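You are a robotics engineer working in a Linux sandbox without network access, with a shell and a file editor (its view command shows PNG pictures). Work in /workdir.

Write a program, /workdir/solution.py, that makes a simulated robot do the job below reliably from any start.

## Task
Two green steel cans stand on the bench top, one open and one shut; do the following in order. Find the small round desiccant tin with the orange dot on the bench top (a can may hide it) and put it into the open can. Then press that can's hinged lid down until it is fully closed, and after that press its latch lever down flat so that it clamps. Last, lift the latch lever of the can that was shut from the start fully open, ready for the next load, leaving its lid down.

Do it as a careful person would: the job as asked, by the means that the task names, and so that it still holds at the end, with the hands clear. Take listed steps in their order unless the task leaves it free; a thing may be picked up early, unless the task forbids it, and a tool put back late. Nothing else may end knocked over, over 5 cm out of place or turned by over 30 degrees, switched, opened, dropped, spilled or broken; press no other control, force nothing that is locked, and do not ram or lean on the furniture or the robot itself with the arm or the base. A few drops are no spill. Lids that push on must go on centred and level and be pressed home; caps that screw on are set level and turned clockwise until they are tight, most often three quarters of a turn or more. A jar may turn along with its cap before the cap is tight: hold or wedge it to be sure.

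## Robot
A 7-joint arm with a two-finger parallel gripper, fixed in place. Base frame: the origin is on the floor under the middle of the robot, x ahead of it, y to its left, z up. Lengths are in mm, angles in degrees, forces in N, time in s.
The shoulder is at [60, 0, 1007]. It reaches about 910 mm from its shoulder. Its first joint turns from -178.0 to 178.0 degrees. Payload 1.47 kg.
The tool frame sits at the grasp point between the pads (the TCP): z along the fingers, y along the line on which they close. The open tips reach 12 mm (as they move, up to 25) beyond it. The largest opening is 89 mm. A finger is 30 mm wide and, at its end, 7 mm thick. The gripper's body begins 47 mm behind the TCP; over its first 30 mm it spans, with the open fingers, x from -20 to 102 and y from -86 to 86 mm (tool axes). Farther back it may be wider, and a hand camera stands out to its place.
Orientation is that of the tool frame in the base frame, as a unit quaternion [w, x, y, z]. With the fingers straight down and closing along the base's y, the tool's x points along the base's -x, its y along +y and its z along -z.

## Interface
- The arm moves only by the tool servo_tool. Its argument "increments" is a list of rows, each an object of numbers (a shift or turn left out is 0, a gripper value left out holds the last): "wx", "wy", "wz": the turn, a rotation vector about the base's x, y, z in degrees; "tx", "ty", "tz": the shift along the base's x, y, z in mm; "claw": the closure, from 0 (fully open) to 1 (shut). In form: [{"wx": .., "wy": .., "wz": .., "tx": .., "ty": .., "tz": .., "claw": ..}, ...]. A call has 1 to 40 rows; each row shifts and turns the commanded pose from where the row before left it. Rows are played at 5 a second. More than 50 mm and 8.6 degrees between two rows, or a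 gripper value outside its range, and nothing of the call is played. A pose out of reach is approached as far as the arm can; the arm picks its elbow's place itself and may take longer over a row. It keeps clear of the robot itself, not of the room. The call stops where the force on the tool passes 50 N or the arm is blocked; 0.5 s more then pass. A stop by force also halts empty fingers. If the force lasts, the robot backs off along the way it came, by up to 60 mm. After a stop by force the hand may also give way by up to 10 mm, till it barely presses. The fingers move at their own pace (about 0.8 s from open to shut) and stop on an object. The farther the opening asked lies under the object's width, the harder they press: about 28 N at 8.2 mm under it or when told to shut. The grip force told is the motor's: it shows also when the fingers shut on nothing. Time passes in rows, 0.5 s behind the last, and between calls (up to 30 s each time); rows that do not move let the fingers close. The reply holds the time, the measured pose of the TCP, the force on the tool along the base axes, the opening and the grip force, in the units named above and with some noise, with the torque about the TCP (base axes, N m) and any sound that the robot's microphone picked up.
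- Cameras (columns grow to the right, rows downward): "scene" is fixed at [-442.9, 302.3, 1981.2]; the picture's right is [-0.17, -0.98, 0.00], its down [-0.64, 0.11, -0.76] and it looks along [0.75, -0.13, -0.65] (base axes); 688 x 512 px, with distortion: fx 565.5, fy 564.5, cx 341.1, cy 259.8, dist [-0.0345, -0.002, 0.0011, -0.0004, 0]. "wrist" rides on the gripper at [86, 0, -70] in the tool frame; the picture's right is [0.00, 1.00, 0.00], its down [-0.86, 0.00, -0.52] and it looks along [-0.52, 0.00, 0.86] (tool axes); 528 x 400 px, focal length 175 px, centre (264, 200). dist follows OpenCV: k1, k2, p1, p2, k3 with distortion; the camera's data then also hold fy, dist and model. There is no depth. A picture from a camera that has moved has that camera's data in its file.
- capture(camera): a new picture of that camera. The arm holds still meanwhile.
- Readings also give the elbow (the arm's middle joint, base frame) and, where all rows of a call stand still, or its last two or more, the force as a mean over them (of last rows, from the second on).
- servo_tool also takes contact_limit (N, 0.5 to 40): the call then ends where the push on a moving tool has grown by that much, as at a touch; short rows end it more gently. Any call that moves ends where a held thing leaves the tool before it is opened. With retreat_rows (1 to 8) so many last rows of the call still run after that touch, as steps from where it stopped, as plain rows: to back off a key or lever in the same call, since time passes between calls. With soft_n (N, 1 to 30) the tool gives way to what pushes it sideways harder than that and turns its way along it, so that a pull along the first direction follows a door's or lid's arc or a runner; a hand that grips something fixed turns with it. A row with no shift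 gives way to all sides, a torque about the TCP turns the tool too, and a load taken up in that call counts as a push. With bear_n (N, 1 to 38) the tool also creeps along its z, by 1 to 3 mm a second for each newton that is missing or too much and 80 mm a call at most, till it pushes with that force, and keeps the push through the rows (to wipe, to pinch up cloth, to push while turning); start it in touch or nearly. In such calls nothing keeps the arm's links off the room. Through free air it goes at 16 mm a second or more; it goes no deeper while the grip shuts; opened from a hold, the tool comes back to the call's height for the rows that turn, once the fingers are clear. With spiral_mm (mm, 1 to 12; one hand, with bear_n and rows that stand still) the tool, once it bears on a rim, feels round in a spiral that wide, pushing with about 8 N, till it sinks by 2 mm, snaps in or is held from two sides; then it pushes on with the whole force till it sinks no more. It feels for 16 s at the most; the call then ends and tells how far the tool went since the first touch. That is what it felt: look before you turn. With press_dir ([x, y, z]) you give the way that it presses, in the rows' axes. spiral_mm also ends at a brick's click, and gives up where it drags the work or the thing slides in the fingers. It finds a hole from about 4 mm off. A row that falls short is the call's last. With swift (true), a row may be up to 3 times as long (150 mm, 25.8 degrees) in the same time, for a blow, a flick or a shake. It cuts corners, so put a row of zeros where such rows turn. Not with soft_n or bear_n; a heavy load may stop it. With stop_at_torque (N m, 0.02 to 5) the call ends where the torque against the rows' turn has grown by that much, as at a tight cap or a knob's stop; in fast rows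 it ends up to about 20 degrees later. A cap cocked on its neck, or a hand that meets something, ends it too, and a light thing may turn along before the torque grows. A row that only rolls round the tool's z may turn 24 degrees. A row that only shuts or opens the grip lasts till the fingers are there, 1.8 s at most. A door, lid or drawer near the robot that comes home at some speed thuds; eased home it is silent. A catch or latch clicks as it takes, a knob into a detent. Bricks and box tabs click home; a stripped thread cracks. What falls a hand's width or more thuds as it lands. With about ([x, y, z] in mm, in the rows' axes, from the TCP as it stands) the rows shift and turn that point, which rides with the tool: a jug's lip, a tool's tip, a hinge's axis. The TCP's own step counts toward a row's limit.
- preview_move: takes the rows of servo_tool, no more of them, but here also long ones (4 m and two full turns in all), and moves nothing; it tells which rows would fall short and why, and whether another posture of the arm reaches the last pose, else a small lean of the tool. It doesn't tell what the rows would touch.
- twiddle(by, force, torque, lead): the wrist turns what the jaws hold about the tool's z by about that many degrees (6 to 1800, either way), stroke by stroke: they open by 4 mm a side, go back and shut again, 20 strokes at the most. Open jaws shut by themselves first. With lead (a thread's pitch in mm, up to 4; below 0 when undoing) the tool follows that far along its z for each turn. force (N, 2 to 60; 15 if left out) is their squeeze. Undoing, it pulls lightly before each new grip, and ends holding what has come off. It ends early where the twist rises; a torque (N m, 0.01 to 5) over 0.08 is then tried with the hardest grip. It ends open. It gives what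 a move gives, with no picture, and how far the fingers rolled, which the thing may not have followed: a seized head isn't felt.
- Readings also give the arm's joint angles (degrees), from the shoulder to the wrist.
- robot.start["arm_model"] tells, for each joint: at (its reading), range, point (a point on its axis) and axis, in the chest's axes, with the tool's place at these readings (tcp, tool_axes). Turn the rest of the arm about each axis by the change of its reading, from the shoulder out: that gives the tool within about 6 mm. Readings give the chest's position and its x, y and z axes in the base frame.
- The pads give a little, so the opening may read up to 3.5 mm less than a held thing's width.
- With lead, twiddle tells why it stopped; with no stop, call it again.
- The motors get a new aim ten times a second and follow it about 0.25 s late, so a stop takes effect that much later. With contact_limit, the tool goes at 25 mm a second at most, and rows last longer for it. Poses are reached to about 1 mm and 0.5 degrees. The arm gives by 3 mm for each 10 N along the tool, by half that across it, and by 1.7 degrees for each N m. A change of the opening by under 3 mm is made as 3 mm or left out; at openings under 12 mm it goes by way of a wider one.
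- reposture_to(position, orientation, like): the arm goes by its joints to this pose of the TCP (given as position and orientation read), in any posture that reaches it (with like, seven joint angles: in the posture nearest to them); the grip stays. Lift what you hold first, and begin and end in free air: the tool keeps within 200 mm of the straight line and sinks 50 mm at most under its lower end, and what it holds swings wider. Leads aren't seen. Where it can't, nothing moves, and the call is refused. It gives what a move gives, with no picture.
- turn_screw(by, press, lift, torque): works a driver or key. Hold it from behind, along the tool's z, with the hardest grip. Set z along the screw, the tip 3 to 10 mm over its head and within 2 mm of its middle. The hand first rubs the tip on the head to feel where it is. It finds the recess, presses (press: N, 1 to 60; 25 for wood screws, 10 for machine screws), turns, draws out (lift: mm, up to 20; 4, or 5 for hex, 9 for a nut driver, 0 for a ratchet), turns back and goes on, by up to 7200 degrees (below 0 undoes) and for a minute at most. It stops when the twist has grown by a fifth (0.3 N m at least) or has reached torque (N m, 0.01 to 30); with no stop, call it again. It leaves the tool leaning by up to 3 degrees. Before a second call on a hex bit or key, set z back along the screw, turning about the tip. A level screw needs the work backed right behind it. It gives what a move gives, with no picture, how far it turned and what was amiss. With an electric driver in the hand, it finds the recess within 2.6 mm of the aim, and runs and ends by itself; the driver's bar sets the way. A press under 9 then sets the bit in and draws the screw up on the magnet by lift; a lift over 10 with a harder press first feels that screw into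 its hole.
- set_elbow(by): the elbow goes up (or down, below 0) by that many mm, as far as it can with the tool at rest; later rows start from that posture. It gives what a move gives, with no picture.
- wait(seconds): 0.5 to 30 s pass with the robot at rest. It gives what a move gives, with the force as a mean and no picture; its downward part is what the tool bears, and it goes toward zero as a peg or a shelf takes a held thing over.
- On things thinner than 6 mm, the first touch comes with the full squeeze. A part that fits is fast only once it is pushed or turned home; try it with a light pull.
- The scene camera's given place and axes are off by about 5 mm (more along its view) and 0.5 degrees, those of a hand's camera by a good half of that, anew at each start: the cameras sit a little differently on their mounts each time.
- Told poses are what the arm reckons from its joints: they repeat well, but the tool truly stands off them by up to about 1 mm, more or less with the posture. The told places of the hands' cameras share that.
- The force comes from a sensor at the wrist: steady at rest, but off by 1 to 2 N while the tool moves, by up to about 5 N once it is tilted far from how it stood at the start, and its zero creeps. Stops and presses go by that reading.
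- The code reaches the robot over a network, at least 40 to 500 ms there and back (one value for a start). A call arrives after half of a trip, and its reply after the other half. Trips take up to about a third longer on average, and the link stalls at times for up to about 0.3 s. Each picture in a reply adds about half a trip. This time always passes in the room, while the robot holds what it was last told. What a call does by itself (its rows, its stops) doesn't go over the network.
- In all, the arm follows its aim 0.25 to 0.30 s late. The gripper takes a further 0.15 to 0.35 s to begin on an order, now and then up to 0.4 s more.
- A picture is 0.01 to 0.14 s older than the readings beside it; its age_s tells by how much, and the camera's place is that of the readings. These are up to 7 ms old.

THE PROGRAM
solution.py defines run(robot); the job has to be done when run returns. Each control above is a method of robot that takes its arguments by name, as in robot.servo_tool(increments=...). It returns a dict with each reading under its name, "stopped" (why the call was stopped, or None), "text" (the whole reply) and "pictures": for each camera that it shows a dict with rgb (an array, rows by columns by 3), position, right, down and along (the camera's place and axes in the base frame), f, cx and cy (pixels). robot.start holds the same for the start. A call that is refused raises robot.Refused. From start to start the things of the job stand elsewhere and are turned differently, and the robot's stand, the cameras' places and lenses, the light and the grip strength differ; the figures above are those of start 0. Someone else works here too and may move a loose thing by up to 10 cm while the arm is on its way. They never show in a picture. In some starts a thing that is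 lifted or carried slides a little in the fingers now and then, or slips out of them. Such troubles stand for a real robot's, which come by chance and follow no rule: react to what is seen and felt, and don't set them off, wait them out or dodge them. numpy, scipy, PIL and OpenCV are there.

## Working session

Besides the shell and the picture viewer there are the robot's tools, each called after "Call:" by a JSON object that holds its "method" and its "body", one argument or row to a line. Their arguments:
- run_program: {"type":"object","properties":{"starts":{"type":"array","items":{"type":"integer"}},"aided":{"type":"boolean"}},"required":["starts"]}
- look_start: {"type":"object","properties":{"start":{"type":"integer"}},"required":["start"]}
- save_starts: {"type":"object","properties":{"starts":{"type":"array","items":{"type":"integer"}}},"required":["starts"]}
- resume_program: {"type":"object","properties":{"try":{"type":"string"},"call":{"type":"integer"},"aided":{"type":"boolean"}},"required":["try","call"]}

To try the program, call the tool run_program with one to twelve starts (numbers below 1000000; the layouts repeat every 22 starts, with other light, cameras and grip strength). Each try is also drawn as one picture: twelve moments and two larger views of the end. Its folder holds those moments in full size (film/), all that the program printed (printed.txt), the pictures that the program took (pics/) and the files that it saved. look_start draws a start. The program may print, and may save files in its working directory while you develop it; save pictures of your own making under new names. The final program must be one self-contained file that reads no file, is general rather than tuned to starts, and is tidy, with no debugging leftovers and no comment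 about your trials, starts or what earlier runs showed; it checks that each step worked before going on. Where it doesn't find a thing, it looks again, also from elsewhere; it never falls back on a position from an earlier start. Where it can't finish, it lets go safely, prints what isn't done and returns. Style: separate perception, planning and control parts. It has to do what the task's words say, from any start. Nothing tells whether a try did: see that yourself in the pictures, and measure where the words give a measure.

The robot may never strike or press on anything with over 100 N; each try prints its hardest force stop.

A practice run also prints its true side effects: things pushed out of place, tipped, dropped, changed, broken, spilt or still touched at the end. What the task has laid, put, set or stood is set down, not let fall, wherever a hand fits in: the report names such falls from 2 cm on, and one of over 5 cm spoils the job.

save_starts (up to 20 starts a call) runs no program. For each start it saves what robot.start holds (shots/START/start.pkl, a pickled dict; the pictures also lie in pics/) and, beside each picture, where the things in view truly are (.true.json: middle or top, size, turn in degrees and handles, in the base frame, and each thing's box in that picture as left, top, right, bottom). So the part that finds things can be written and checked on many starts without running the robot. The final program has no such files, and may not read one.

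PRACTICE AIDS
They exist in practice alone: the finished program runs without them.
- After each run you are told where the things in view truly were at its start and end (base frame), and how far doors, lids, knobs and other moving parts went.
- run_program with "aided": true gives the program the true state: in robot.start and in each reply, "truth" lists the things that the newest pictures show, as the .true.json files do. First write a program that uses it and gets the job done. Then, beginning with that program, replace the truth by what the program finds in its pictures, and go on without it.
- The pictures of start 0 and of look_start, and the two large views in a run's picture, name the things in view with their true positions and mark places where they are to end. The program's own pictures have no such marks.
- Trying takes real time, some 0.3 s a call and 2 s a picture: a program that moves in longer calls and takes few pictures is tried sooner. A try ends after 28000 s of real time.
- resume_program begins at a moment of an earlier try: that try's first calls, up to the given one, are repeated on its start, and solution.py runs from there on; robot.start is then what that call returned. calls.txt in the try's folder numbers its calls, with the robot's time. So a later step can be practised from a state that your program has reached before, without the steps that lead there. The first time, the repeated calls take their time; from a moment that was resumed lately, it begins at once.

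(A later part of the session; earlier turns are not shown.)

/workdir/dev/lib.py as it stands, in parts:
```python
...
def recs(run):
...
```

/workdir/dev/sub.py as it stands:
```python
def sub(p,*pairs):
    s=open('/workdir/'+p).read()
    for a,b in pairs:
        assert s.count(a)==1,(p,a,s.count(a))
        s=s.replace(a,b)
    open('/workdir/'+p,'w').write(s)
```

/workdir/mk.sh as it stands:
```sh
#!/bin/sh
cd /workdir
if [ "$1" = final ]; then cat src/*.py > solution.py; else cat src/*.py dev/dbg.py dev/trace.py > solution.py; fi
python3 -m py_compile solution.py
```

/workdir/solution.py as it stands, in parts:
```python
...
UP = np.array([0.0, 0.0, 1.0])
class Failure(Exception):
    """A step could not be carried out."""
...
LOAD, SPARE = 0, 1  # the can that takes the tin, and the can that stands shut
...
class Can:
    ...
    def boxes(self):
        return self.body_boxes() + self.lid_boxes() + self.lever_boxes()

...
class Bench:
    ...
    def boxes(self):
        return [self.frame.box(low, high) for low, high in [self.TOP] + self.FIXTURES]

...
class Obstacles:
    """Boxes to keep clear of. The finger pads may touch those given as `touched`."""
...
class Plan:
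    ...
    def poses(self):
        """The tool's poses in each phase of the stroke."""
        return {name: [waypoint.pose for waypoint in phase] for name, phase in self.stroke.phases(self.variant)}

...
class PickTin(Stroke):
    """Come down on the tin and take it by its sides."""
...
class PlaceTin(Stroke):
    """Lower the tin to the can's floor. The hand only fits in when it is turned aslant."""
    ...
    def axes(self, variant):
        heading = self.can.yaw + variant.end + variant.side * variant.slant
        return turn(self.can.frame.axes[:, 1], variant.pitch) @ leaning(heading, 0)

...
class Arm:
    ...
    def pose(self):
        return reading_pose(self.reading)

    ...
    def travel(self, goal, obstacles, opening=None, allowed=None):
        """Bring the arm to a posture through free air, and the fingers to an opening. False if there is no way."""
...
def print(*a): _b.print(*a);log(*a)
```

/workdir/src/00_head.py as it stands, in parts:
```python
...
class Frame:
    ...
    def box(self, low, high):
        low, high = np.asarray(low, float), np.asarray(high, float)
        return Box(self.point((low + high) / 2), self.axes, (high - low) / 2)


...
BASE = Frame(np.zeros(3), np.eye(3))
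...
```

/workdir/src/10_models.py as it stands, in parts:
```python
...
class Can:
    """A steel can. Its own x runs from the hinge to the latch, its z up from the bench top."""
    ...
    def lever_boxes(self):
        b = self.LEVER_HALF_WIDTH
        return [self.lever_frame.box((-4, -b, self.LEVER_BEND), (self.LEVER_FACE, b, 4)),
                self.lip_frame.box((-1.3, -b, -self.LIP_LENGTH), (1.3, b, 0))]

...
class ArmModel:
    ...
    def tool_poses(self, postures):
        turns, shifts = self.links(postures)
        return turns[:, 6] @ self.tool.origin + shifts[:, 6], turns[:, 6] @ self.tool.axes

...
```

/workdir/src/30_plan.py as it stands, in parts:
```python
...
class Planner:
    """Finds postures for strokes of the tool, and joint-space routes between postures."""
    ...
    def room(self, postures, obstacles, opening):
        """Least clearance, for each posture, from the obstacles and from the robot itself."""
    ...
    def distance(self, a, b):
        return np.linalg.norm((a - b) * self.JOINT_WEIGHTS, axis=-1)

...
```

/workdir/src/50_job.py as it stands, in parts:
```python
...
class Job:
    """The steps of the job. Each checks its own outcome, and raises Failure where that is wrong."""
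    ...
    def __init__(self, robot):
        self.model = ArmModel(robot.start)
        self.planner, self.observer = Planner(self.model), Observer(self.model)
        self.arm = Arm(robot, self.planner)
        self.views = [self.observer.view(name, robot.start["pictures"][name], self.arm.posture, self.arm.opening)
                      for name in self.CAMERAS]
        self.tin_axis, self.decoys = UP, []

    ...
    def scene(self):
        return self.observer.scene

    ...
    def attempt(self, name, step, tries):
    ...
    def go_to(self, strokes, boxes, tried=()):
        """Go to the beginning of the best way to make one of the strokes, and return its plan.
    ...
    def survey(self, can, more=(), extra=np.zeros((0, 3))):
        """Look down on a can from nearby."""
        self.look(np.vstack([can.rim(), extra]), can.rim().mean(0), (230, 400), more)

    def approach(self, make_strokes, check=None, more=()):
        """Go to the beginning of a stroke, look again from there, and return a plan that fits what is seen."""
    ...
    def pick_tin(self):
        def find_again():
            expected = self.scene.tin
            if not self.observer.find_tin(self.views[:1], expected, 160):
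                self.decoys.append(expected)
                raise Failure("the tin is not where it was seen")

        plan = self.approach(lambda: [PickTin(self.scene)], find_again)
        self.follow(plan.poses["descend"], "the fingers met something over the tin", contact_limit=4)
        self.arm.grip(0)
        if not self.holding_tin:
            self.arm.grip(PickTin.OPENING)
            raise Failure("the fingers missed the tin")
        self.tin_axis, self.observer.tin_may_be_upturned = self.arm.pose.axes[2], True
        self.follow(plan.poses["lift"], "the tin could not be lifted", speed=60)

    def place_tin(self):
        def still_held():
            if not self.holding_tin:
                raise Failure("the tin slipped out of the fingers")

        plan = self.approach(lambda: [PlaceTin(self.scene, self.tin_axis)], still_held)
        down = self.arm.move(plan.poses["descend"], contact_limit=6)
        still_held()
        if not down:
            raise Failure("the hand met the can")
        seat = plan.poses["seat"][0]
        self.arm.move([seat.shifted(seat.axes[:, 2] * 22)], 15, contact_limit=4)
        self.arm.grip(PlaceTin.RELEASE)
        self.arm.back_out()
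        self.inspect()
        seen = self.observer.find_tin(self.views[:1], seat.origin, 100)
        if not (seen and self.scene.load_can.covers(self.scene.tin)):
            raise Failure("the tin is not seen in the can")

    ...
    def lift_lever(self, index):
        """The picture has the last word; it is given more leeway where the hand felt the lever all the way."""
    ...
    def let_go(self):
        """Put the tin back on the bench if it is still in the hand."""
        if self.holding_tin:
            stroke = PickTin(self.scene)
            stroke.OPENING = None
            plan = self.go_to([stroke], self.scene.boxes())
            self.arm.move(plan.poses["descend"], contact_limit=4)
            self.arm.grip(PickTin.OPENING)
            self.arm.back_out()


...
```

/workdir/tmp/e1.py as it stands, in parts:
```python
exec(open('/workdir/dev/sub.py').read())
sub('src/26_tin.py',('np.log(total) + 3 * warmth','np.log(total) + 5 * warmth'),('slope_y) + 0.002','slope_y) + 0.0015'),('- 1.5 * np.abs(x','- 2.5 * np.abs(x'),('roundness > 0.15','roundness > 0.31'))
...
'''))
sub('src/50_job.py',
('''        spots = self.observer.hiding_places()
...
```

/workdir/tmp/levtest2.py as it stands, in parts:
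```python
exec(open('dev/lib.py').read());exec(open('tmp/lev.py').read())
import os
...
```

```bash
cd /workdir && python3 - <<'EOF'
exec(open('dev/sub.py').read())
sub('src/50_job.py',
('self.tin_axis, self.decoys = UP, []','self.pick, self.decoys = None, []'),
('''        self.tin_axis, self.observer.tin_may_be_upturned = self.arm.pose.axes[2], True
''','''        self.pick, self.observer.tin_may_be_upturned = plan, True
'''),
('''        plan = self.approach(lambda: [PlaceTin(self.scene, self.tin_axis)], still_held)
''','''        tin_axis = UP @ self.pick.poses["descend"][-1].axes
        plan = self.approach(lambda: [PlaceTin(self.scene, tin_axis)], still_held)
'''),
('''        """Put the tin back on the bench if it is still in the hand."""
        if self.holding_tin:
            stroke = PickTin(self.scene)
            stroke.OPENING = None
            plan = self.go_to([stroke], self.scene.boxes())
            self.arm.move(plan.poses["descend"], contact_limit=4)
''','''        """Set the tin down where it was taken from, if it is still in the hand."""
        if self.holding_tin:
            if not self.arm.travel(self.pick.posture, Obstacles(self.scene.boxes())):
                raise Failure("no way was found for the arm")
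            self.arm.move(self.pick.poses["descend"], contact_limit=4)
'''))
EOF
cat > tmp/probe5.py <<'EOF'
def _co(self):
    self.attempt('find',self.find_cans,2)
    def bad(): 
        self.survey(self.scene.load_can) if 0 else self.approach(lambda: [PlaceTin(self.scene, UP)]);raise Failure('forced')
    self.place_tin=bad
    self.attempt('load',self.load_tin,2);print('let go',self.attempt('letting go',self.let_go,2))
    mv=self.arm.move;n=[0]
    def move(poses,speed=100.,**k):
        if speed==25 and n[0]<2:
            n[0]+=1;mv(poses[:3 if n[0]==1 else 5],speed,**k);return n[0]==2
        return mv(poses,speed,**k)
    self.arm.move=move
    print('lever',self.attempt('lever',lambda:self.lift_lever(SPARE),5))
Job.carry_out=_co
EOF
./mk.sh && cat tmp/probe5.py >> solution.py
```

```text
(no output)
```

Call:
{"method": "run_program", "body": {
  "starts": [18,10],
  "aided": true
}}

```text
start 18: the program ran to its end; ended at 296 s after 209 calls; force stops 1, the hardest at 50 N; side effects: none; picture: runs/033_start18/film.png
truly, at the start (base frame, mm): orange-dot desiccant tin middle [773.0, -21.0, 887.0], turned -115.0 degrees; waiting unmarked steel can top [440.0, 317.0, 883.0], turned -48.0 degrees; can lid middle [298.0, 190.0, 1209.0], turned to 103.0 degrees (shut 0.0, open 103.0); can latch middle [274.0, 169.0, 1401.0], turned to 70.0 degrees (shut 0.0, open 70.0); can latch middle [326.0, 467.0, 1022.0], turned to -0.0 degrees (shut 0.0, open 70.0); waiting unmarked steel can middle [443.0, 320.0, 971.0], turned -48.0 degrees
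truly, at the end (base frame, mm): orange-dot desiccant tin middle [773.0, -21.0, 887.0], turned -114.0 degrees; can lid middle [297.0, 192.0, 1209.0], turned to 103.0 degrees (shut 0.0, open 103.0); can latch middle [274.0, 171.0, 1401.0], turned to 70.0 degrees (shut 0.0, open 70.0); can latch middle [291.0, 452.0, 1050.0], turned to 64.8 degrees (shut 0.0, open 70.0); can lid middle [433.0, 584.0, 1066.0], turned to -0.0 degrees (shut 0.0, open 103.0); lot 2210 steel can middle [431.0, 582.0, 971.0], turned 133.0 degrees; waiting unmarked steel can middle [443.0, 321.0, 971.0], turned -48.0 degrees; bench scale tare button middle [206.0, 800.0, 944.0], slid to -0.0 (shut 0.0, open 2.0)
truly, parts that move: can lid turns from 0 (shut) to 103 (open) degrees: 103 at the start, 103 to 103 on the way, 103 at the end; can latch turns from 0 (shut) to 70 (open) degrees: 70 at the start, 70 to 70 on the way, 70 at the end; can latch turns from 0 (shut) to 70 (open) degrees: -0 at the start, -0 to 56.2 on the way, 56.2 at the end; can lid turns from 0 (shut) to 103 (open) degrees: 103 at the start, 103 to 103 on the way, 103 at the end; can lid turns from 0 (shut) to 103 (open) degrees: -0 at the start, -0 to -0 on the way, -0 at the end; right bench drawer slides from 0 (shut) to 360 (open) mm: 0 at the start, 0 to 0 on the way, 0 at the end; bench scale tare button slides from 0 (shut) to 2 (open) mm: -0 at the start, -0 to -0 on the way, -0 at the end; can lid turns from 0 (shut) to 103 (open) degrees: 103 at the start, 103 to 103 on the way, 103 at the end
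While load: forced
While load: forced
let go True
While swinging the lever: the lever did not follow all the way
While lever: the lever is seen only 28 degrees open
While lever: the lever is seen only 58 degrees open
While swinging the lever: no way was found for the arm
While lever: the arm was stopped on its way: the force on the tool passed its limit at 50 N (the readings are from after the stop); the commanded pose is now the measured one
While lever: the lever is seen only 0 degrees open
lever True
refused 6

start 10: the program ran to its end; ended at 215 s after 135 calls; force stops 0; side effects: none; picture: runs/033_start10/film.png
truly, at the start (base frame, mm): orange-dot desiccant tin middle [526.0, -494.0, 887.0], turned -110.0 degrees; can lid middle [527.0, 122.0, 1209.0], turned to 103.0 degrees (shut 0.0, open 103.0); can latch middle [537.0, 152.0, 1401.0], turned to 70.0 degrees (shut 0.0, open 70.0); can latch middle [510.0, 200.0, 1022.0], turned to -0.0 degrees (shut 0.0, open 70.0); waiting unmarked steel can middle [464.0, -62.0, 971.0], turned 161.0 degrees; can lid middle [668.0, 200.0, 1066.0], turned to -0.0 degrees (shut 0.0, open 103.0)
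truly, at the end (base frame, mm): orange-dot desiccant tin middle [526.0, -494.0, 887.0], turned -110.0 degrees; can lid middle [527.0, 122.0, 1209.0], turned to 103.0 degrees (shut 0.0, open 103.0); can latch middle [537.0, 152.0, 1401.0], turned to 70.0 degrees (shut 0.0, open 70.0); can latch middle [473.0, 199.0, 1054.0], turned to 70.0 degrees (shut 0.0, open 70.0); can lid middle [668.0, 199.0, 1066.0], turned to -0.0 degrees (shut 0.0, open 103.0); lot 2210 steel can middle [665.0, 199.0, 971.0], turned 90.0 degrees; waiting unmarked steel can middle [464.0, -62.0, 971.0], turned 161.0 degrees
truly, parts that move: can lid turns from 0 (shut) to 103 (open) degrees: 103 at the start, 103 to 103 on the way, 103 at the end; can latch turns from 0 (shut) to 70 (open) degrees: 70 at the start, 70 to 70 on the way, 70 at the end; can latch turns from 0 (shut) to 70 (open) degrees: -0 at the start, -0 to -0 on the way, -0 at the end; can lid turns from 0 (shut) to 103 (open) degrees: -0 at the start, -0 to 0.5 on the way, -0 at the end; can lid turns from 0 (shut) to 103 (open) degrees: 103 at the start, 103 to 103 on the way, 103 at the end; bench scale tare button slides from 0 (shut) to 2 (open) mm: -0 at the start, -0 to -0 on the way, -0 at the end; right bench drawer slides from 0 (shut) to 360 (open) mm: 0 at the start, 0 to 0 on the way, 0 at the end; reset button slides from 0 (shut) to 4 (open) mm: -0 at the start, -0 to -0 on the way, -0 at the end
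While load: forced
While load: forced
let go True
While swinging the lever: the lever did not follow all the way
While lever: the lever is seen only 26 degrees open
While lever: the lever is seen only 58 degrees open
lever True
refused 0
```

```bash
cd /workdir && grep -B32 -A3 "passed its limit" runs/033_start18/trace.txt | head -48 | cut -c1-330 | sed 's/F \[[^]]*\]//'
```

```text
#117 repos t182 [ 435.8  193.2 1414.7]  op 88.7 0.1 q [117, -27, -42, 64, -46, 103, -26]  dq 5  [103.0, 70.0, 56.2]
#118 repos t183 [ 457.6  213.3 1389.4]  op 88.7 0.1 q [124, -32, -47, 67, -46, 99, -30]  dq 5  [103.0, 70.0, 56.2]
#119 repos t184 [ 476.   242.8 1357. ]  op 88.7 0.1 q [132, -39, -52, 70, -45, 95, -34]  dq 4  [103.0, 70.0, 56.2, -0.0]
#120 repos t185 [ 487.   280.8 1318. ]  op 88.7 0.0 q [139, -44, -56, 73, -45, 92, -37]  dq 4  [103.0, 70.0, 56.2, -0.0]
#121 repos t187 [ 488.1  325.2 1272.8]  op 88.7 0.0 q [143, -48, -62, 77, -41, 85, -42]  dq 7  [103.0, 70.0, 56.2, -0.0]
#122 repos t188 [ 484.   351.1 1248.5]  op 88.7 0.0 q [146, -49, -66, 79, -37, 82, -46]  dq 10 like [150.5, -56.3, -59.6, 78.1, -47.7, 87.4, -40.9] to [483.6, 351.0, 1248.8] [-0.1483, 0.5399, 0.7845, 0.2667]  [103.0, 70.0, 56.2, -0.0]
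#123 repos t189 [ 476.1  376.5 1223.7]  op 88.7 0.1 q [148, -50, -69, 81, -35, 79, -49]  dq 13 like [153.6, -59.4, -61.5, 79.8, -47.4, 85.5, -42.7] to [475.7, 376.7, 1223.8] [-0.1754, 0.5107, 0.8012, 0.258]  [103.0, 70.0, 56.2, -0.0]
  follow 1.6s  [440.2 316.4  41.6] lid 103 +-0.8 [ 438.6  579.4 -134.9] lid 0 +-0.8 cam [-2.7  1.9  0.8]
  plans 103 0.2s LiftLever lean=60 roll=0 room 15.7 score 63 [98, 92, -151, 91, 95, 149, -34]
#126 servo t192 [ 475.8  376.5 1223.8]  op 80.0 0.0 q [148, -50, -69, 81, -35, 79, -49]   [103.0, 70.0, 56.2, -0.0]
#127 repos t196 [ 484.9  141.4 1365.3]  op 80.0 0.1 q [112, 6, -99, 55, 1, 103, -56]  dq 2  [103.0, 70.0, 56.2]
#128 repos t197 [ 444.   179.2 1381. ]  op 80.0 0.1 q [110, 18, -104, 51, 6, 108, -49]  dq 2  [103.0, 70.0, 56.2]
#129 repos t198 [ 425.9  207.1 1379.4]  op 80.0 0.1 q [106, 26, -106, 48, 10, 111, -47]  dq 2  [103.0, 70.0, 56.2]
#130 repos t200 [ 413.2  236.7 1369.1]  op 79.5 0.0 q [104, 32, -109, 47, 13, 113, -44]  dq 3  [103.0, 70.0, 56.2]
#131 repos t201 [ 399.9  261.5 1316. ]  op 79.5 0.0 q [102, 38, -111, 51, 21, 118, -45]  dq 3  [103.0, 70.0, 56.2, -0.0]
#132 repos t202 [ 384.4  281.5 1265.4]  op 79.5 0.1 q [102, 45, -114, 56, 29, 122, -46]  dq 3  [103.0, 70.0, 56.2, -0.0]
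#133 repos t203 [ 368.1  298.2 1219. ]  op 79.5 0.1 q [106, 45, -109, 62, 28, 123, -42]  dq 11 like [99.5, 53.3, -119.6, 60.0, 39.7, 129.0, -49.0] to [368.3, 299.2, 1219.7] [0.1683, 0.8822, 0.4384, -0.035]  [103.0, 70.0, 56.2, -0.0]
#134 repos t204 [ 352.   315.1 1178.9]  op 79.5 0.1 q [101, 57, -119, 66, 44, 131, -48]  dq 4  [103.0, 70.0, 56.2, -0.0]
#135 repos t205 [ 344.7  326.2 1162.9]  op 79.5 0.1 q [105, 56, -116, 70, 44, 129, -42]  dq 10  [103.0, 70.0, 56.2, -0.0]
#136 repos t206 [ 338.1  338.  1150.1]  op 79.5 0.0 q [109, 55, -115, 74, 44, 125, -36]  dq 15 like [98.4, 67.8, -129.6, 71.2, 59.1, 137.9, -46.0] to [338.1, 338.2, 1149.6] [0.0913, 0.9099, 0.3984, -0.0716]  [103.0, 70.0, 56.2, -0.0]
#137 repos t208 [ 333.7  342.4 1141.1]  op 79.5 0.0 q [110, 56, -116, 77, 48, 126, -34]  dq 3  [103.0, 70.0, 56.2, -0.0]
#138 repos t208 [ 328.3  349.  1134.4]  op 79.5 0.1 q [108, 61, -121, 79, 54, 128, -34]  dq 3  [103.0, 70.0, 56.2, -0.0]
#139 repos t209 [ 323.1  357.5 1129. ]  op 79.5 0.0 q [107, 66, -125, 80, 60, 132, -34]  dq 3  [103.0, 70.0, 56.2, -0.0]
#140 repos t210 [ 317.8  368.2 1123.1]  op 79.5 0.0 q [111, 64, -123, 83, 59, 127, -30]  dq 10 like [103.3, 73.3, -132.7, 82.3, 69.3, 137.4, -35.1] to [317.3, 368.3, 1123.1] [0.0207, 0.9393, 0.3397, -0.044]  [103.0, 70.0, 56.2, -0.0]
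REFUSED reposture_to it found no way there; nothing moved [ 102.   78. -137.   84.   76.  140.  -35.]
#141 repos t211 [ 315.2  371.3 1123.5]  op 80.0 0.0 q [109, 68, -127, 84, 64, 131, -31]  dq 3  [103.0, 70.0, 56.2, -0.0]
#142 repos t212 [ 310.6  379.6 1118.1]  op 79.5 0.0 q [112, 66, -125, 86, 63, 127, -29]  dq 13 like [101.9, 77.9, -137.2, 84.4, 75.6, 140.4, -34.8] to [310.4, 380.0, 1117.8] [0.0082, 0.9397, 0.3405, -0.0299]  [103.0, 70.0, 56.2, -0.0]
REFUSED reposture_to it found no way there; nothing moved [ 101.   83. -142.   87.   82.  143.  -34.]
REFUSED reposture_to it found no way there; nothing moved [ 106.   75. -133.   86.   72.  135.  -32.]
REFUSED reposture_to it found no way there; nothing moved [ 109.   73. -131.   87.   71.  133.  -30.]
While swinging the lever: no way was found for the arm
  plans 273 0.2s Look dista=212 eleva=55 azimu=-217 roll=-18 dip=32 room 54.8 score 70 [98, 5, -10, 84, -29, 111, 12]
#143 repos t214 [ 318.7  334.2 1044.6]  op 79.5 0.1 q [109, 53, -100, 86, 43, 123, -20]  dq 32 like [105.4, 35.8, -67.4, 85.0, 16.9, 119.2, -8.6] to [280.1, 325.9, 1013.3] [0.2129, 0.8731, 0.3387, -0.2787] ['stops so far: 1, the hardest at 50 N', 'stopped: the force on the tool passed its limit at 50 N (the'] [
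While lever: the arm was stopped on its way: the force on the tool passed its limit at 50 N (the readings are from after the stop); the commanded pose is now the measured one
  plans 118 0.2s Look dista=369 eleva=64 azimu=-163 roll=39 dip=23 room 48.8 score 73 [99, 2, -27, 69, -21, 85, 1]
#144 repos t216 [ 343.5  384.3 1072.1]  op 80.0 0.1 q [102, 25, -59, 78, 9, 104, -8]  dq 4 ['stops so far: 1, the hardest at 50 N'] [103.0, 70.0, 54.5, -0.0]
#145 repos t218 [ 294.4  474.3 1305.5]  op 79.5 0.1 q [97, 2, -25, 69, -21, 85, 1]  dq 2 ['stops so far: 1, the hardest at 50 N'] [103.0, 70.0, 54.5, -0.0]
```

```bash
cd /workdir && cat > tmp/t4.py <<'EOF'
exec(open('dev/lib.py').read())
R=list(recs('033_start18'))
o=[r for r in R if int(r[1][0].id)<126][-1][0];m=o.model;P=Planner(m);sc=o.scene;print(sc.cans)
can=sc.spare_can
swept = [replace(can, lever=angle) for angle in (0, 35, Can.LEVER_OPEN)]
O=Obstacles(sc.boxes() + [box for c in swept for box in c.lever_boxes()])
a=np.array([112,66,-125,86,63,127,-29.]);b=np.array([105.4,35.8,-67.4,85.0,16.9,119.2,-8.6]);g=np.array([98,5,-10,84,-29,111,12.])
Q=np.linspace(a,g,15)
far=Obstacles([BASE.box((5000,0,0),(5001,1,1))])
print(P.room(Q,O,79.5));print(P.room(Q,far,79.5));print(m.tool_poses(Q)[0].round().T)
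print(P.distance(Q,a).round())
EOF
python3 tmp/t4.py
```

```text
(Can(x=440.37435920332376, y=316.35263072393184, yaw=41.55208691235083, lid=103.0, lever=70.0), Can(x=439.9195499777129, y=580.7578968631362, yaw=-135.07689074370063, lid=0.0, lever=28.0))
[-67.9 -55.1 -41.8 -28.4 -17.6  -9.8 -17.  -18.7 -14.7 -24.1 -18.4  -7.1  20.6  35.2  54.7]
[-67.9 -55.1 -41.8 -28.4 -14.9  -1.6  11.5  24.2  39.4  46.6  46.6  46.1  51.   63.9  80.3]
[[ 315.  322.  323.  319.  312.  303.  293.  283.  274.  264.  254.  243.  231.  215.  197.]
 [ 377.  360.  347.  336.  329.  324.  323.  325.  330.  337.  348.  361.  375.  388.  401.]
 [1120. 1093. 1068. 1048. 1032. 1022. 1016. 1014. 1018. 1026. 1040. 1059. 1084. 1116. 1154.]]
[  0.   9.  17.  26.  35.  43.  52.  61.  69.  78.  87.  95. 104. 112. 121.]
```

```bash
cd /workdir; ls; cat mk.sh; wc -l src/*.py; cat src/30_plan.py
```

```text
__pycache__
dev
mk.sh
pics
runs
shots
solution.py
src
start0
tmp
#!/bin/sh
cd /workdir
if [ "$1" = final ]; then cat src/*.py > solution.py; else cat src/*.py dev/dbg.py dev/trace.py > solution.py; fi
python3 -m py_compile solution.py
    96 src/00_head.py
   268 src/10_models.py
   112 src/20_view.py
   101 src/22_cans.py
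   179 src/24_track.py
    63 src/26_tin.py
   141 src/28_observer.py
   261 src/30_plan.py
   377 src/35_strokes.py
   113 src/40_ctrl.py
   335 src/50_job.py
  2046 total
# ======================================================================================
# Planning
# ======================================================================================

class Obstacles:
    """Boxes to keep clear of. The finger pads may touch those given as `touched`."""

    def __init__(self, boxes, touched=()):
        every = list(boxes) + list(touched)
        self.axes = np.hstack([box.axes for box in every]).astype(np.float32)
        self.offsets = np.concatenate([box.centre @ box.axes for box in every]).astype(np.float32)
        self.halves = np.concatenate([box.half for box in every]).astype(np.float32)
        self.solid = len(boxes)

    def distances(self, points):
        """Signed distance of each point to each box."""
        beyond = np.abs(points.astype(np.float32) @ self.axes - self.offsets) - self.halves
        x, y, z = beyond[..., 0::3], beyond[..., 1::3], beyond[..., 2::3]
        outside = np.sqrt(np.maximum(x, 0) ** 2 + np.maximum(y, 0) ** 2 + np.maximum(z, 0) ** 2)
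        return outside + np.minimum(np.maximum(np.maximum(x, y), z), 0)


@dataclass(frozen=True)
class Waypoint:
    pose: Frame
    obstacles: Obstacles
    opening: float


@dataclass(frozen=True)
class Plan:
    """A way to do a stroke: which variant, the posture to begin in and the room it leaves."""
    stroke: object
    variant: SimpleNamespace
    posture: np.ndarray
    room: float
    score: float

    @property
    def poses(self):
        """The tool's poses in each phase of the stroke."""
        return {name: [waypoint.pose for waypoint in phase] for name, phase in self.stroke.phases(self.variant)}

    def resembles(self, other):
        return np.abs(self.posture - other.posture).max() < 20


class Planner:
    """Finds postures for strokes of the tool, and joint-space routes between postures."""
    ARM_PADDING = 12.0
    ROUTE_ROOM = 30.0
    JOINT_RESERVE, LEAST_BEND, EASY_BACK_LEAN = 6.0, 28.0, 45.0
    JOINT_WEIGHTS = np.array([1.0, 1.0, 0.8, 0.8, 0.5, 0.5, 0.25])

    def __init__(self, model):
        self.model = model
        self.random = np.random.default_rng(0)
        self.stand = Obstacles([BASE.box(low, high) for low, high in model.STAND])
        self.low, self.high = model.low.copy(), model.high
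        self.low[3] = self.LEAST_BEND
        index = np.arange(len(model.link))
        self.padded = model.radii + self.ARM_PADDING * (index < model.arm_spheres)
        gap = model.link[None] - model.link[:, None]
        outreach = np.linalg.norm(model.tool.local(model.spheres(np.zeros(7), model.OPEN)[0])[:, :2], axis=1)
        apart = (gap >= 3) | ((gap == 2) & (model.link[None] == 6) & (outreach[None] > 50))
        self.pairs = np.nonzero(apart & ~model.is_pad[None])

    def room(self, postures, obstacles, opening):
        """Least clearance, for each posture, from the obstacles and from the robot itself."""
        model = self.model
        centres = model.spheres(postures, opening).astype(np.float32)
        gaps = obstacles.distances(centres) - self.padded[:, None]
        gaps[:, model.is_pad, obstacles.solid:] = np.inf
        stand = (self.stand.distances(centres).min(2) - model.radii)[:, model.link > 1].min(1)
        a, b = self.pairs
        own = (np.linalg.norm(centres[:, a] - centres[:, b], axis=2) - model.radii[a] - model.radii[b]).min(1)
        return np.minimum(gaps.min((1, 2)), np.minimum(2 * (stand - 30), 3 * (own - 15)))

    def slack(self, postures):
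        """Least distance of any joint from its limit; the elbow also keeps off full stretch."""
        return np.minimum(postures - self.low, self.high - postures).min(-1)

    def distance(self, a, b):
        return np.linalg.norm((a - b) * self.JOINT_WEIGHTS, axis=-1)

    def follow(self, postures, strokes, floor=-np.inf):
        """Predict the arm along one stroke per posture.

        Returns the least room and joint slack on the way, and the last postures. A stroke is
        given up, with no room at all, where the arm cannot follow or its room is under `floor`.
        """
        postures = np.array(postures, float)
        room, slack = np.full(len(postures), np.inf), np.full(len(postures), np.inf)
        for k, waypoint in enumerate(strokes[0]):
            live = np.flatnonzero(room > floor)
            if not len(live):
                break
            positions = np.array([strokes[i][k].pose.origin for i in live])
            axes = np.array([strokes[i][k].pose.axes for i in live])
            moved, reached = self.model.solve(postures[live], positions, axes, 4)
            reached &= np.abs(moved - postures[live]).max(1) < 35
            here = self.room(moved, waypoint.obstacles, waypoint.opening)
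            room[live] = np.where(reached, np.minimum(room[live], here), -np.inf)
            slack[live] = np.minimum(slack[live], self.slack(moved))
            postures[live] = moved
        return room, slack, postures

    def plans(self, current, *strokes, rounds=6):
        """Rank ways to do one of the strokes, for an arm that is now in the posture `current`.

        Each round draws variants at random and then varies the best ones found so far.
        """
        found = [[] for _ in strokes]
        for _ in range(rounds):
            for stroke, best in zip(strokes, found):
                variants = [stroke.draw(self.random) for _ in range(stroke.DRAWS)]
                best += self._assess(current, stroke, variants)
                for spread in (0.08, 0.04, 0.02):
                    best.sort(key=lambda plan: -plan.score)
                    parents = [plan for plan in best[:10] for _ in range(8)]
                    variants = [stroke.vary(plan.variant, spread, self.random) for plan in parents]
                    guesses = self.random.normal([plan.posture for plan in parents], 4)
                    best += self._assess(current, stroke, variants, guesses)
                if any(plan.room > 0.75 * stroke.AMPLE_ROOM for plan in best):
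                    break
            else:
                continue
            break
        fit = [plan for best in found for plan in best if plan.room > plan.stroke.LEAST_ROOM]
        return sorted(fit, key=lambda plan: -plan.score)

    def adjust(self, current, stroke, variant):
        """The best plan near a variant that begins about where the arm is now, or None."""
        variants = [variant] + [stroke.vary(variant, spread, self.random) for spread in (0.005, 0.01, 0.02) * 30]
        plans = self._assess(current, stroke, variants, np.tile(current, (len(variants), 1)))
        here = self.model.tool_frame(current).origin
        near = [plan for plan in plans if plan.room > stroke.LEAST_ROOM and np.abs(plan.posture - current).max() < 20
                and np.linalg.norm(stroke.first_pose(plan.variant).origin - here) < 25]
        return max(near, key=lambda plan: plan.score, default=None)

    def _assess(self, current, stroke, variants, guesses=None):
        """Plans for the variants that the arm can follow, even where they leave too little room."""
        model, seeds = self.model, 3 if guesses is None else 1
        if not variants:
            return []
        which = np.repeat(np.arange(len(variants)), seeds)
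        first = [stroke.first_pose(variant) for variant in variants]
        positions, axes = np.array([f.origin for f in first])[which], np.array([f.axes for f in first])[which]
        if guesses is None:
            guesses = self.random.normal([0, 0, 0, 80, 0, 80, 0], [50, 30, 60, 20, 70, 35, 90], (len(which), 7))
            guesses[:, 0] += np.degrees(np.arctan2(positions[:, 1], positions[:, 0])) - guesses[:, 2]
            guesses[::seeds] = current
        postures, reached = model.solve(np.clip(guesses, model.low, model.high), positions, axes, 8 * seeds)
        keep = np.flatnonzero(reached & (self.slack(postures) > self.JOINT_RESERVE))
        if not len(keep):
            return []
        ways = {i: stroke.waypoints(variants[i]) for i in set(which[keep])}
        room, slack, _ = self.follow(postures[keep], [ways[i] for i in which[keep]], -25)
        found = []
        for i, free, spare in zip(keep, room, slack):
            if free > -25 and spare > self.JOINT_RESERVE:
                variant = variants[which[i]]
                score = (60 * min(free / stroke.AMPLE_ROOM, 1) + min(spare, 20) - stroke.penalty(variant)
                         - 0.08 * self.distance(postures[i], current)
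                         - 0.5 * max(-postures[i, 1] - self.EASY_BACK_LEAN, 0))
                found.append(Plan(stroke, variant, postures[i], float(free), float(score)))
        return found

    def route(self, start, goal, obstacles, opening, allowed=None):
        """Postures that lead from start to goal on straight joint moves, or None.

        The route keeps ROUTE_ROOM, less near an end that has less. `allowed` may rule out postures.
        """
        ends = np.array([start, goal])
        end_room = self.room(ends, obstacles, opening) - 2

        def free(postures):
            away = self.distance(postures[:, None], ends)
            needed = np.minimum((end_room + 0.5 * away).min(1), self.ROUTE_ROOM)
            fine = self.room(postures, obstacles, opening) >= needed
            return fine if allowed is None else fine & (allowed(postures) | (away.min(1) < 1))

        def reach(a, b):
            """How far one can go from a towards b, as a fraction."""
            shares = np.linspace(0, 1, int(self.distance(a, b) / 2) + 2)
            blocked = np.flatnonzero(~free(a + shares[1:, None] * (b - a)))
            return shares[blocked[0]] if len(blocked) else 1.0

        if reach(start, goal) == 1:
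            return [goal]
        routes = []
        for _ in range(3):
            nodes = self._connect(start, goal, reach)
            if nodes is None:
                break
            routes.append(self._shorten(nodes, reach))
        if not routes:
            return None
        return min(routes, key=lambda r: self.distance(np.array(r[1:]), np.array(r[:-1])).sum() + 10 * len(r))[1:]

    def _connect(self, start, goal, reach):
        """Grow a tree from each end until the two meet."""
        trees = [([start], [-1]), ([goal], [-1])]

        def grow(tree, target, limit):
            nodes, parents = tree
            near = int(np.argmin(self.distance(np.array(nodes), target)))
            span = self.distance(nodes[near], target)
            aim = nodes[near] + (target - nodes[near]) * min(1, limit / max(span, 1e-6))
            share = reach(nodes[near], aim)
            if share == 1 or share * min(span, limit) > 4:
                nodes.append(nodes[near] + (aim - nodes[near]) * (1 if share == 1 else 0.8 * share))
                parents.append(near)
                return share
            return 0

        def branch(tree):
            nodes, parents = tree
            chain, i = [], len(nodes) - 1
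            while i >= 0:
                chain.append(nodes[i])
                i = parents[i]
            return chain

        low, high = self.low + self.JOINT_RESERVE, self.high - self.JOINT_RESERVE
        for i in range(900):
            middle = start + self.random.random() * (goal - start)
            spread = self.random.uniform(5, 20 + i / 12) / np.sqrt(self.JOINT_WEIGHTS)
            mine, other = trees[i % 2], trees[1 - i % 2]
            if grow(mine, np.clip(self.random.normal(middle, spread), low, high), 35):
                if grow(other, mine[0][-1], np.inf) == 1:
                    return branch(trees[0])[::-1] + branch(trees[1])[1:]
        return None

    def _shorten(self, nodes, reach):
        """Drop needless corners and draw the others in."""
        nodes = list(nodes)
        for _ in range(4):
            i = 1
            while i < len(nodes) - 1:
                if reach(nodes[i - 1], nodes[i + 1]) == 1:
                    del nodes[i]
                    continue
                drawn = 0.7 * nodes[i] + 0.15 * (nodes[i - 1] + nodes[i + 1])
                if reach(nodes[i - 1], drawn) == 1 and reach(drawn, nodes[i + 1]) == 1:
                    nodes[i] = drawn
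                i += 1
        return nodes

    def legs(self, start, goal):
        """Split a joint move into legs on which the tool stays near a straight line and the elbow sinks little."""
        track, _ = self.model.tool_poses(np.linspace(start, goal, 9))
        bulge = np.linalg.norm(track - np.linspace(track[0], track[-1], 9), axis=1).max()
        sag = min(track[0, 2], track[-1, 2]) - track[:, 2].min()
        drop = -np.diff(self.model.elbows([start, goal])[:, 2])[0]
        if bulge < 90 and max(sag, drop) < 25 and np.abs(goal - start)[:6].max() < 100:
            return [goal]
        middle = (start + goal) / 2
        return self.legs(start, middle) + self.legs(middle, goal)
```

```bash
cd /workdir; cat tmp/t4.py; cat dev/sub.py; cat dev/lib.py
```

```text
exec(open('dev/lib.py').read())
R=list(recs('033_start18'))
o=[r for r in R if int(r[1][0].id)<126][-1][0];m=o.model;P=Planner(m);sc=o.scene;print(sc.cans)
can=sc.spare_can
swept = [replace(can, lever=angle) for angle in (0, 35, Can.LEVER_OPEN)]
O=Obstacles(sc.boxes() + [box for c in swept for box in c.lever_boxes()])
a=np.array([112,66,-125,86,63,127,-29.]);b=np.array([105.4,35.8,-67.4,85.0,16.9,119.2,-8.6]);g=np.array([98,5,-10,84,-29,111,12.])
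Q=np.linspace(a,g,15)
far=Obstacles([BASE.box((5000,0,0),(5001,1,1))])
print(P.room(Q,O,79.5));print(P.room(Q,far,79.5));print(m.tool_poses(Q)[0].round().T)
print(P.distance(Q,a).round())
def sub(p,*pairs):
    s=open('/workdir/'+p).read()
    for a,b in pairs:
        assert s.count(a)==1,(p,a,s.count(a))
        s=s.replace(a,b)
    open('/workdir/'+p,'w').write(s)
import sys,time,glob,pickle;sys.path.insert(0,'/workdir/dev')
import vis
exec(''.join(open(f).read() for f in sorted(glob.glob('/workdir/src/*.py'))+['/workdir/dev/dbg.py']))
SAVED=sorted(int(p.split('/')[-1]) for p in glob.glob('/workdir/shots/*'))
def start_views(s):
    st=vis.load(s);m=ArmModel(st)
    return st,m,[View(n,st['pictures'][n],m,np.array(st['joint angles']),st['opening']) for n in('scene','wrist')]
def full_truth(s):
    T=true_things(vis.truth(s))
    if s>21:
        T0=true_things(vis.truth(s%22));T={**T0,**T}
    return T
def show(v,cans=(),k=1,paint=False,col=(0,0,255)):
    im=np.clip(v.rgb*220,0,255).astype(np.uint8)[:,:,::-1].copy();im=(255*(im/255.)**.75).astype(np.uint8)
    if paint: im=cv2.cvtColor(((v.paint+1)*127).astype(np.uint8),cv2.COLOR_GRAY2BGR)
    im=cv2.resize(im,None,fx=k,fy=k,interpolation=cv2.INTER_CUBIC)
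    for c in cans:
        for b in c.outline_boxes():
            C=np.array([b.centre+b.axes@(b.half*[i,j,l]) for i in(-1,1) for j in(-1,1) for l in(-1,1)])
            for i in range(8):
                for d in(1,2,4):
                    if not i&d:
                        for u in (v.project(np.linspace(C[i],C[i|d],30))+.5)*k:
                            if 0<=u[0]<im.shape[1] and 0<=u[1]<im.shape[0]: im[int(u[1]),int(u[0])]=col
    return im
def sheet(ims,cols,out='/workdir/tmp/a.png'):
    h=max(i.shape[0] for i in ims);w=max(i.shape[1] for i in ims)
    ims=[np.pad(i,((0,h-i.shape[0]),(0,w-i.shape[1]),(0,0))) for i in ims]
    while len(ims)%cols: ims.append(ims[0]*0)
    cv2.imwrite(out,np.vstack([np.hstack(ims[i:i+cols]) for i in range(0,len(ims),cols)]))
def run_views(run,s):
    import re,os
    st,m,V=start_views(s);L=[]
    for l in open(f'/workdir/runs/{run}/printed.txt'):
        g=re.search(r' op ([\d.-]+) [\d.-]+ q \[([^\]]*)\]',l)
        if g: L.append((np.array(list(map(float,g.group(2).split(',')))),float(g.group(1))))
    out=[]
    C=np.array([m.tool_frame(q).point([86,0,-70]) for q,_ in L]);D=np.array([m.tool_frame(q).axes@[-.52,0,.855] for q,_ in L])
    for f in sorted(glob.glob(f'/workdir/runs/{run}/pics/*_wrist.png'))[1:]:
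        p=vis.loadpic(f[:-4]);i=np.argmin(np.linalg.norm(C-p['position'],axis=1)+300*np.linalg.norm(D-p['along'],axis=1))
        v=View('wrist',p,m,L[i][0],L[i][1],V[1].white);v.id=os.path.basename(f)[:3];out.append(v)
    return st,m,V,out
def recs(run):
    R,st=pickle.load(open(f'/workdir/runs/{run}/rec.pkl','rb'))
    files={n:sorted(glob.glob(f'/workdir/runs/{run}/pics/*_{n}.png')) for n in('wrist','scene')}
    st['pictures']={n:vis.loadpic(files[n][0][:-4]) for n in files};m=ArmModel(st)
    for r in R:
        o=Observer(m);t=o.tracker=Tracker([Can(*c) for c in r['shapes']]);t.state=r['state'].copy();t.covariance=r['cov'].copy()
        o.bench=Bench(t.can(1));o.bench.frame=Frame(*r['bench'])
        V=[]
        for n,k,q,op,w in r['views']:
            o.whites[n]=w;v=o.view(n,vis.loadpic(files[n][k][:-4]),q,op);v.id=files[n][k].split('/')[-1][:3];V.append(v)
        yield o,V,r['truth']
def true_cans(T,scene):
    out=[None,None]
    for t in T:
        if t['name']=='can lid' or (t['name']=='can latch' and t['pivot'][2]<1070):
            u=np.cross(UP,unit(t['axis']));c=np.array(t['pivot'])+(150.5 if t['name']=='can lid' else -155)*u
            k=int(np.argmin([np.linalg.norm(c[:2]-s.place[:2]) for s in scene.cans]))
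            if out[k] is None or t['name']=='can lid': out[k]=Can(c[0],c[1],np.degrees(np.arctan2(u[1],u[0])))
    return out
def err(c,t):
    if t is None: return -1
    return max(np.linalg.norm(c.frame.point([x,0,0])-t.frame.point([x,0,0])) for x in(-150,150))
```

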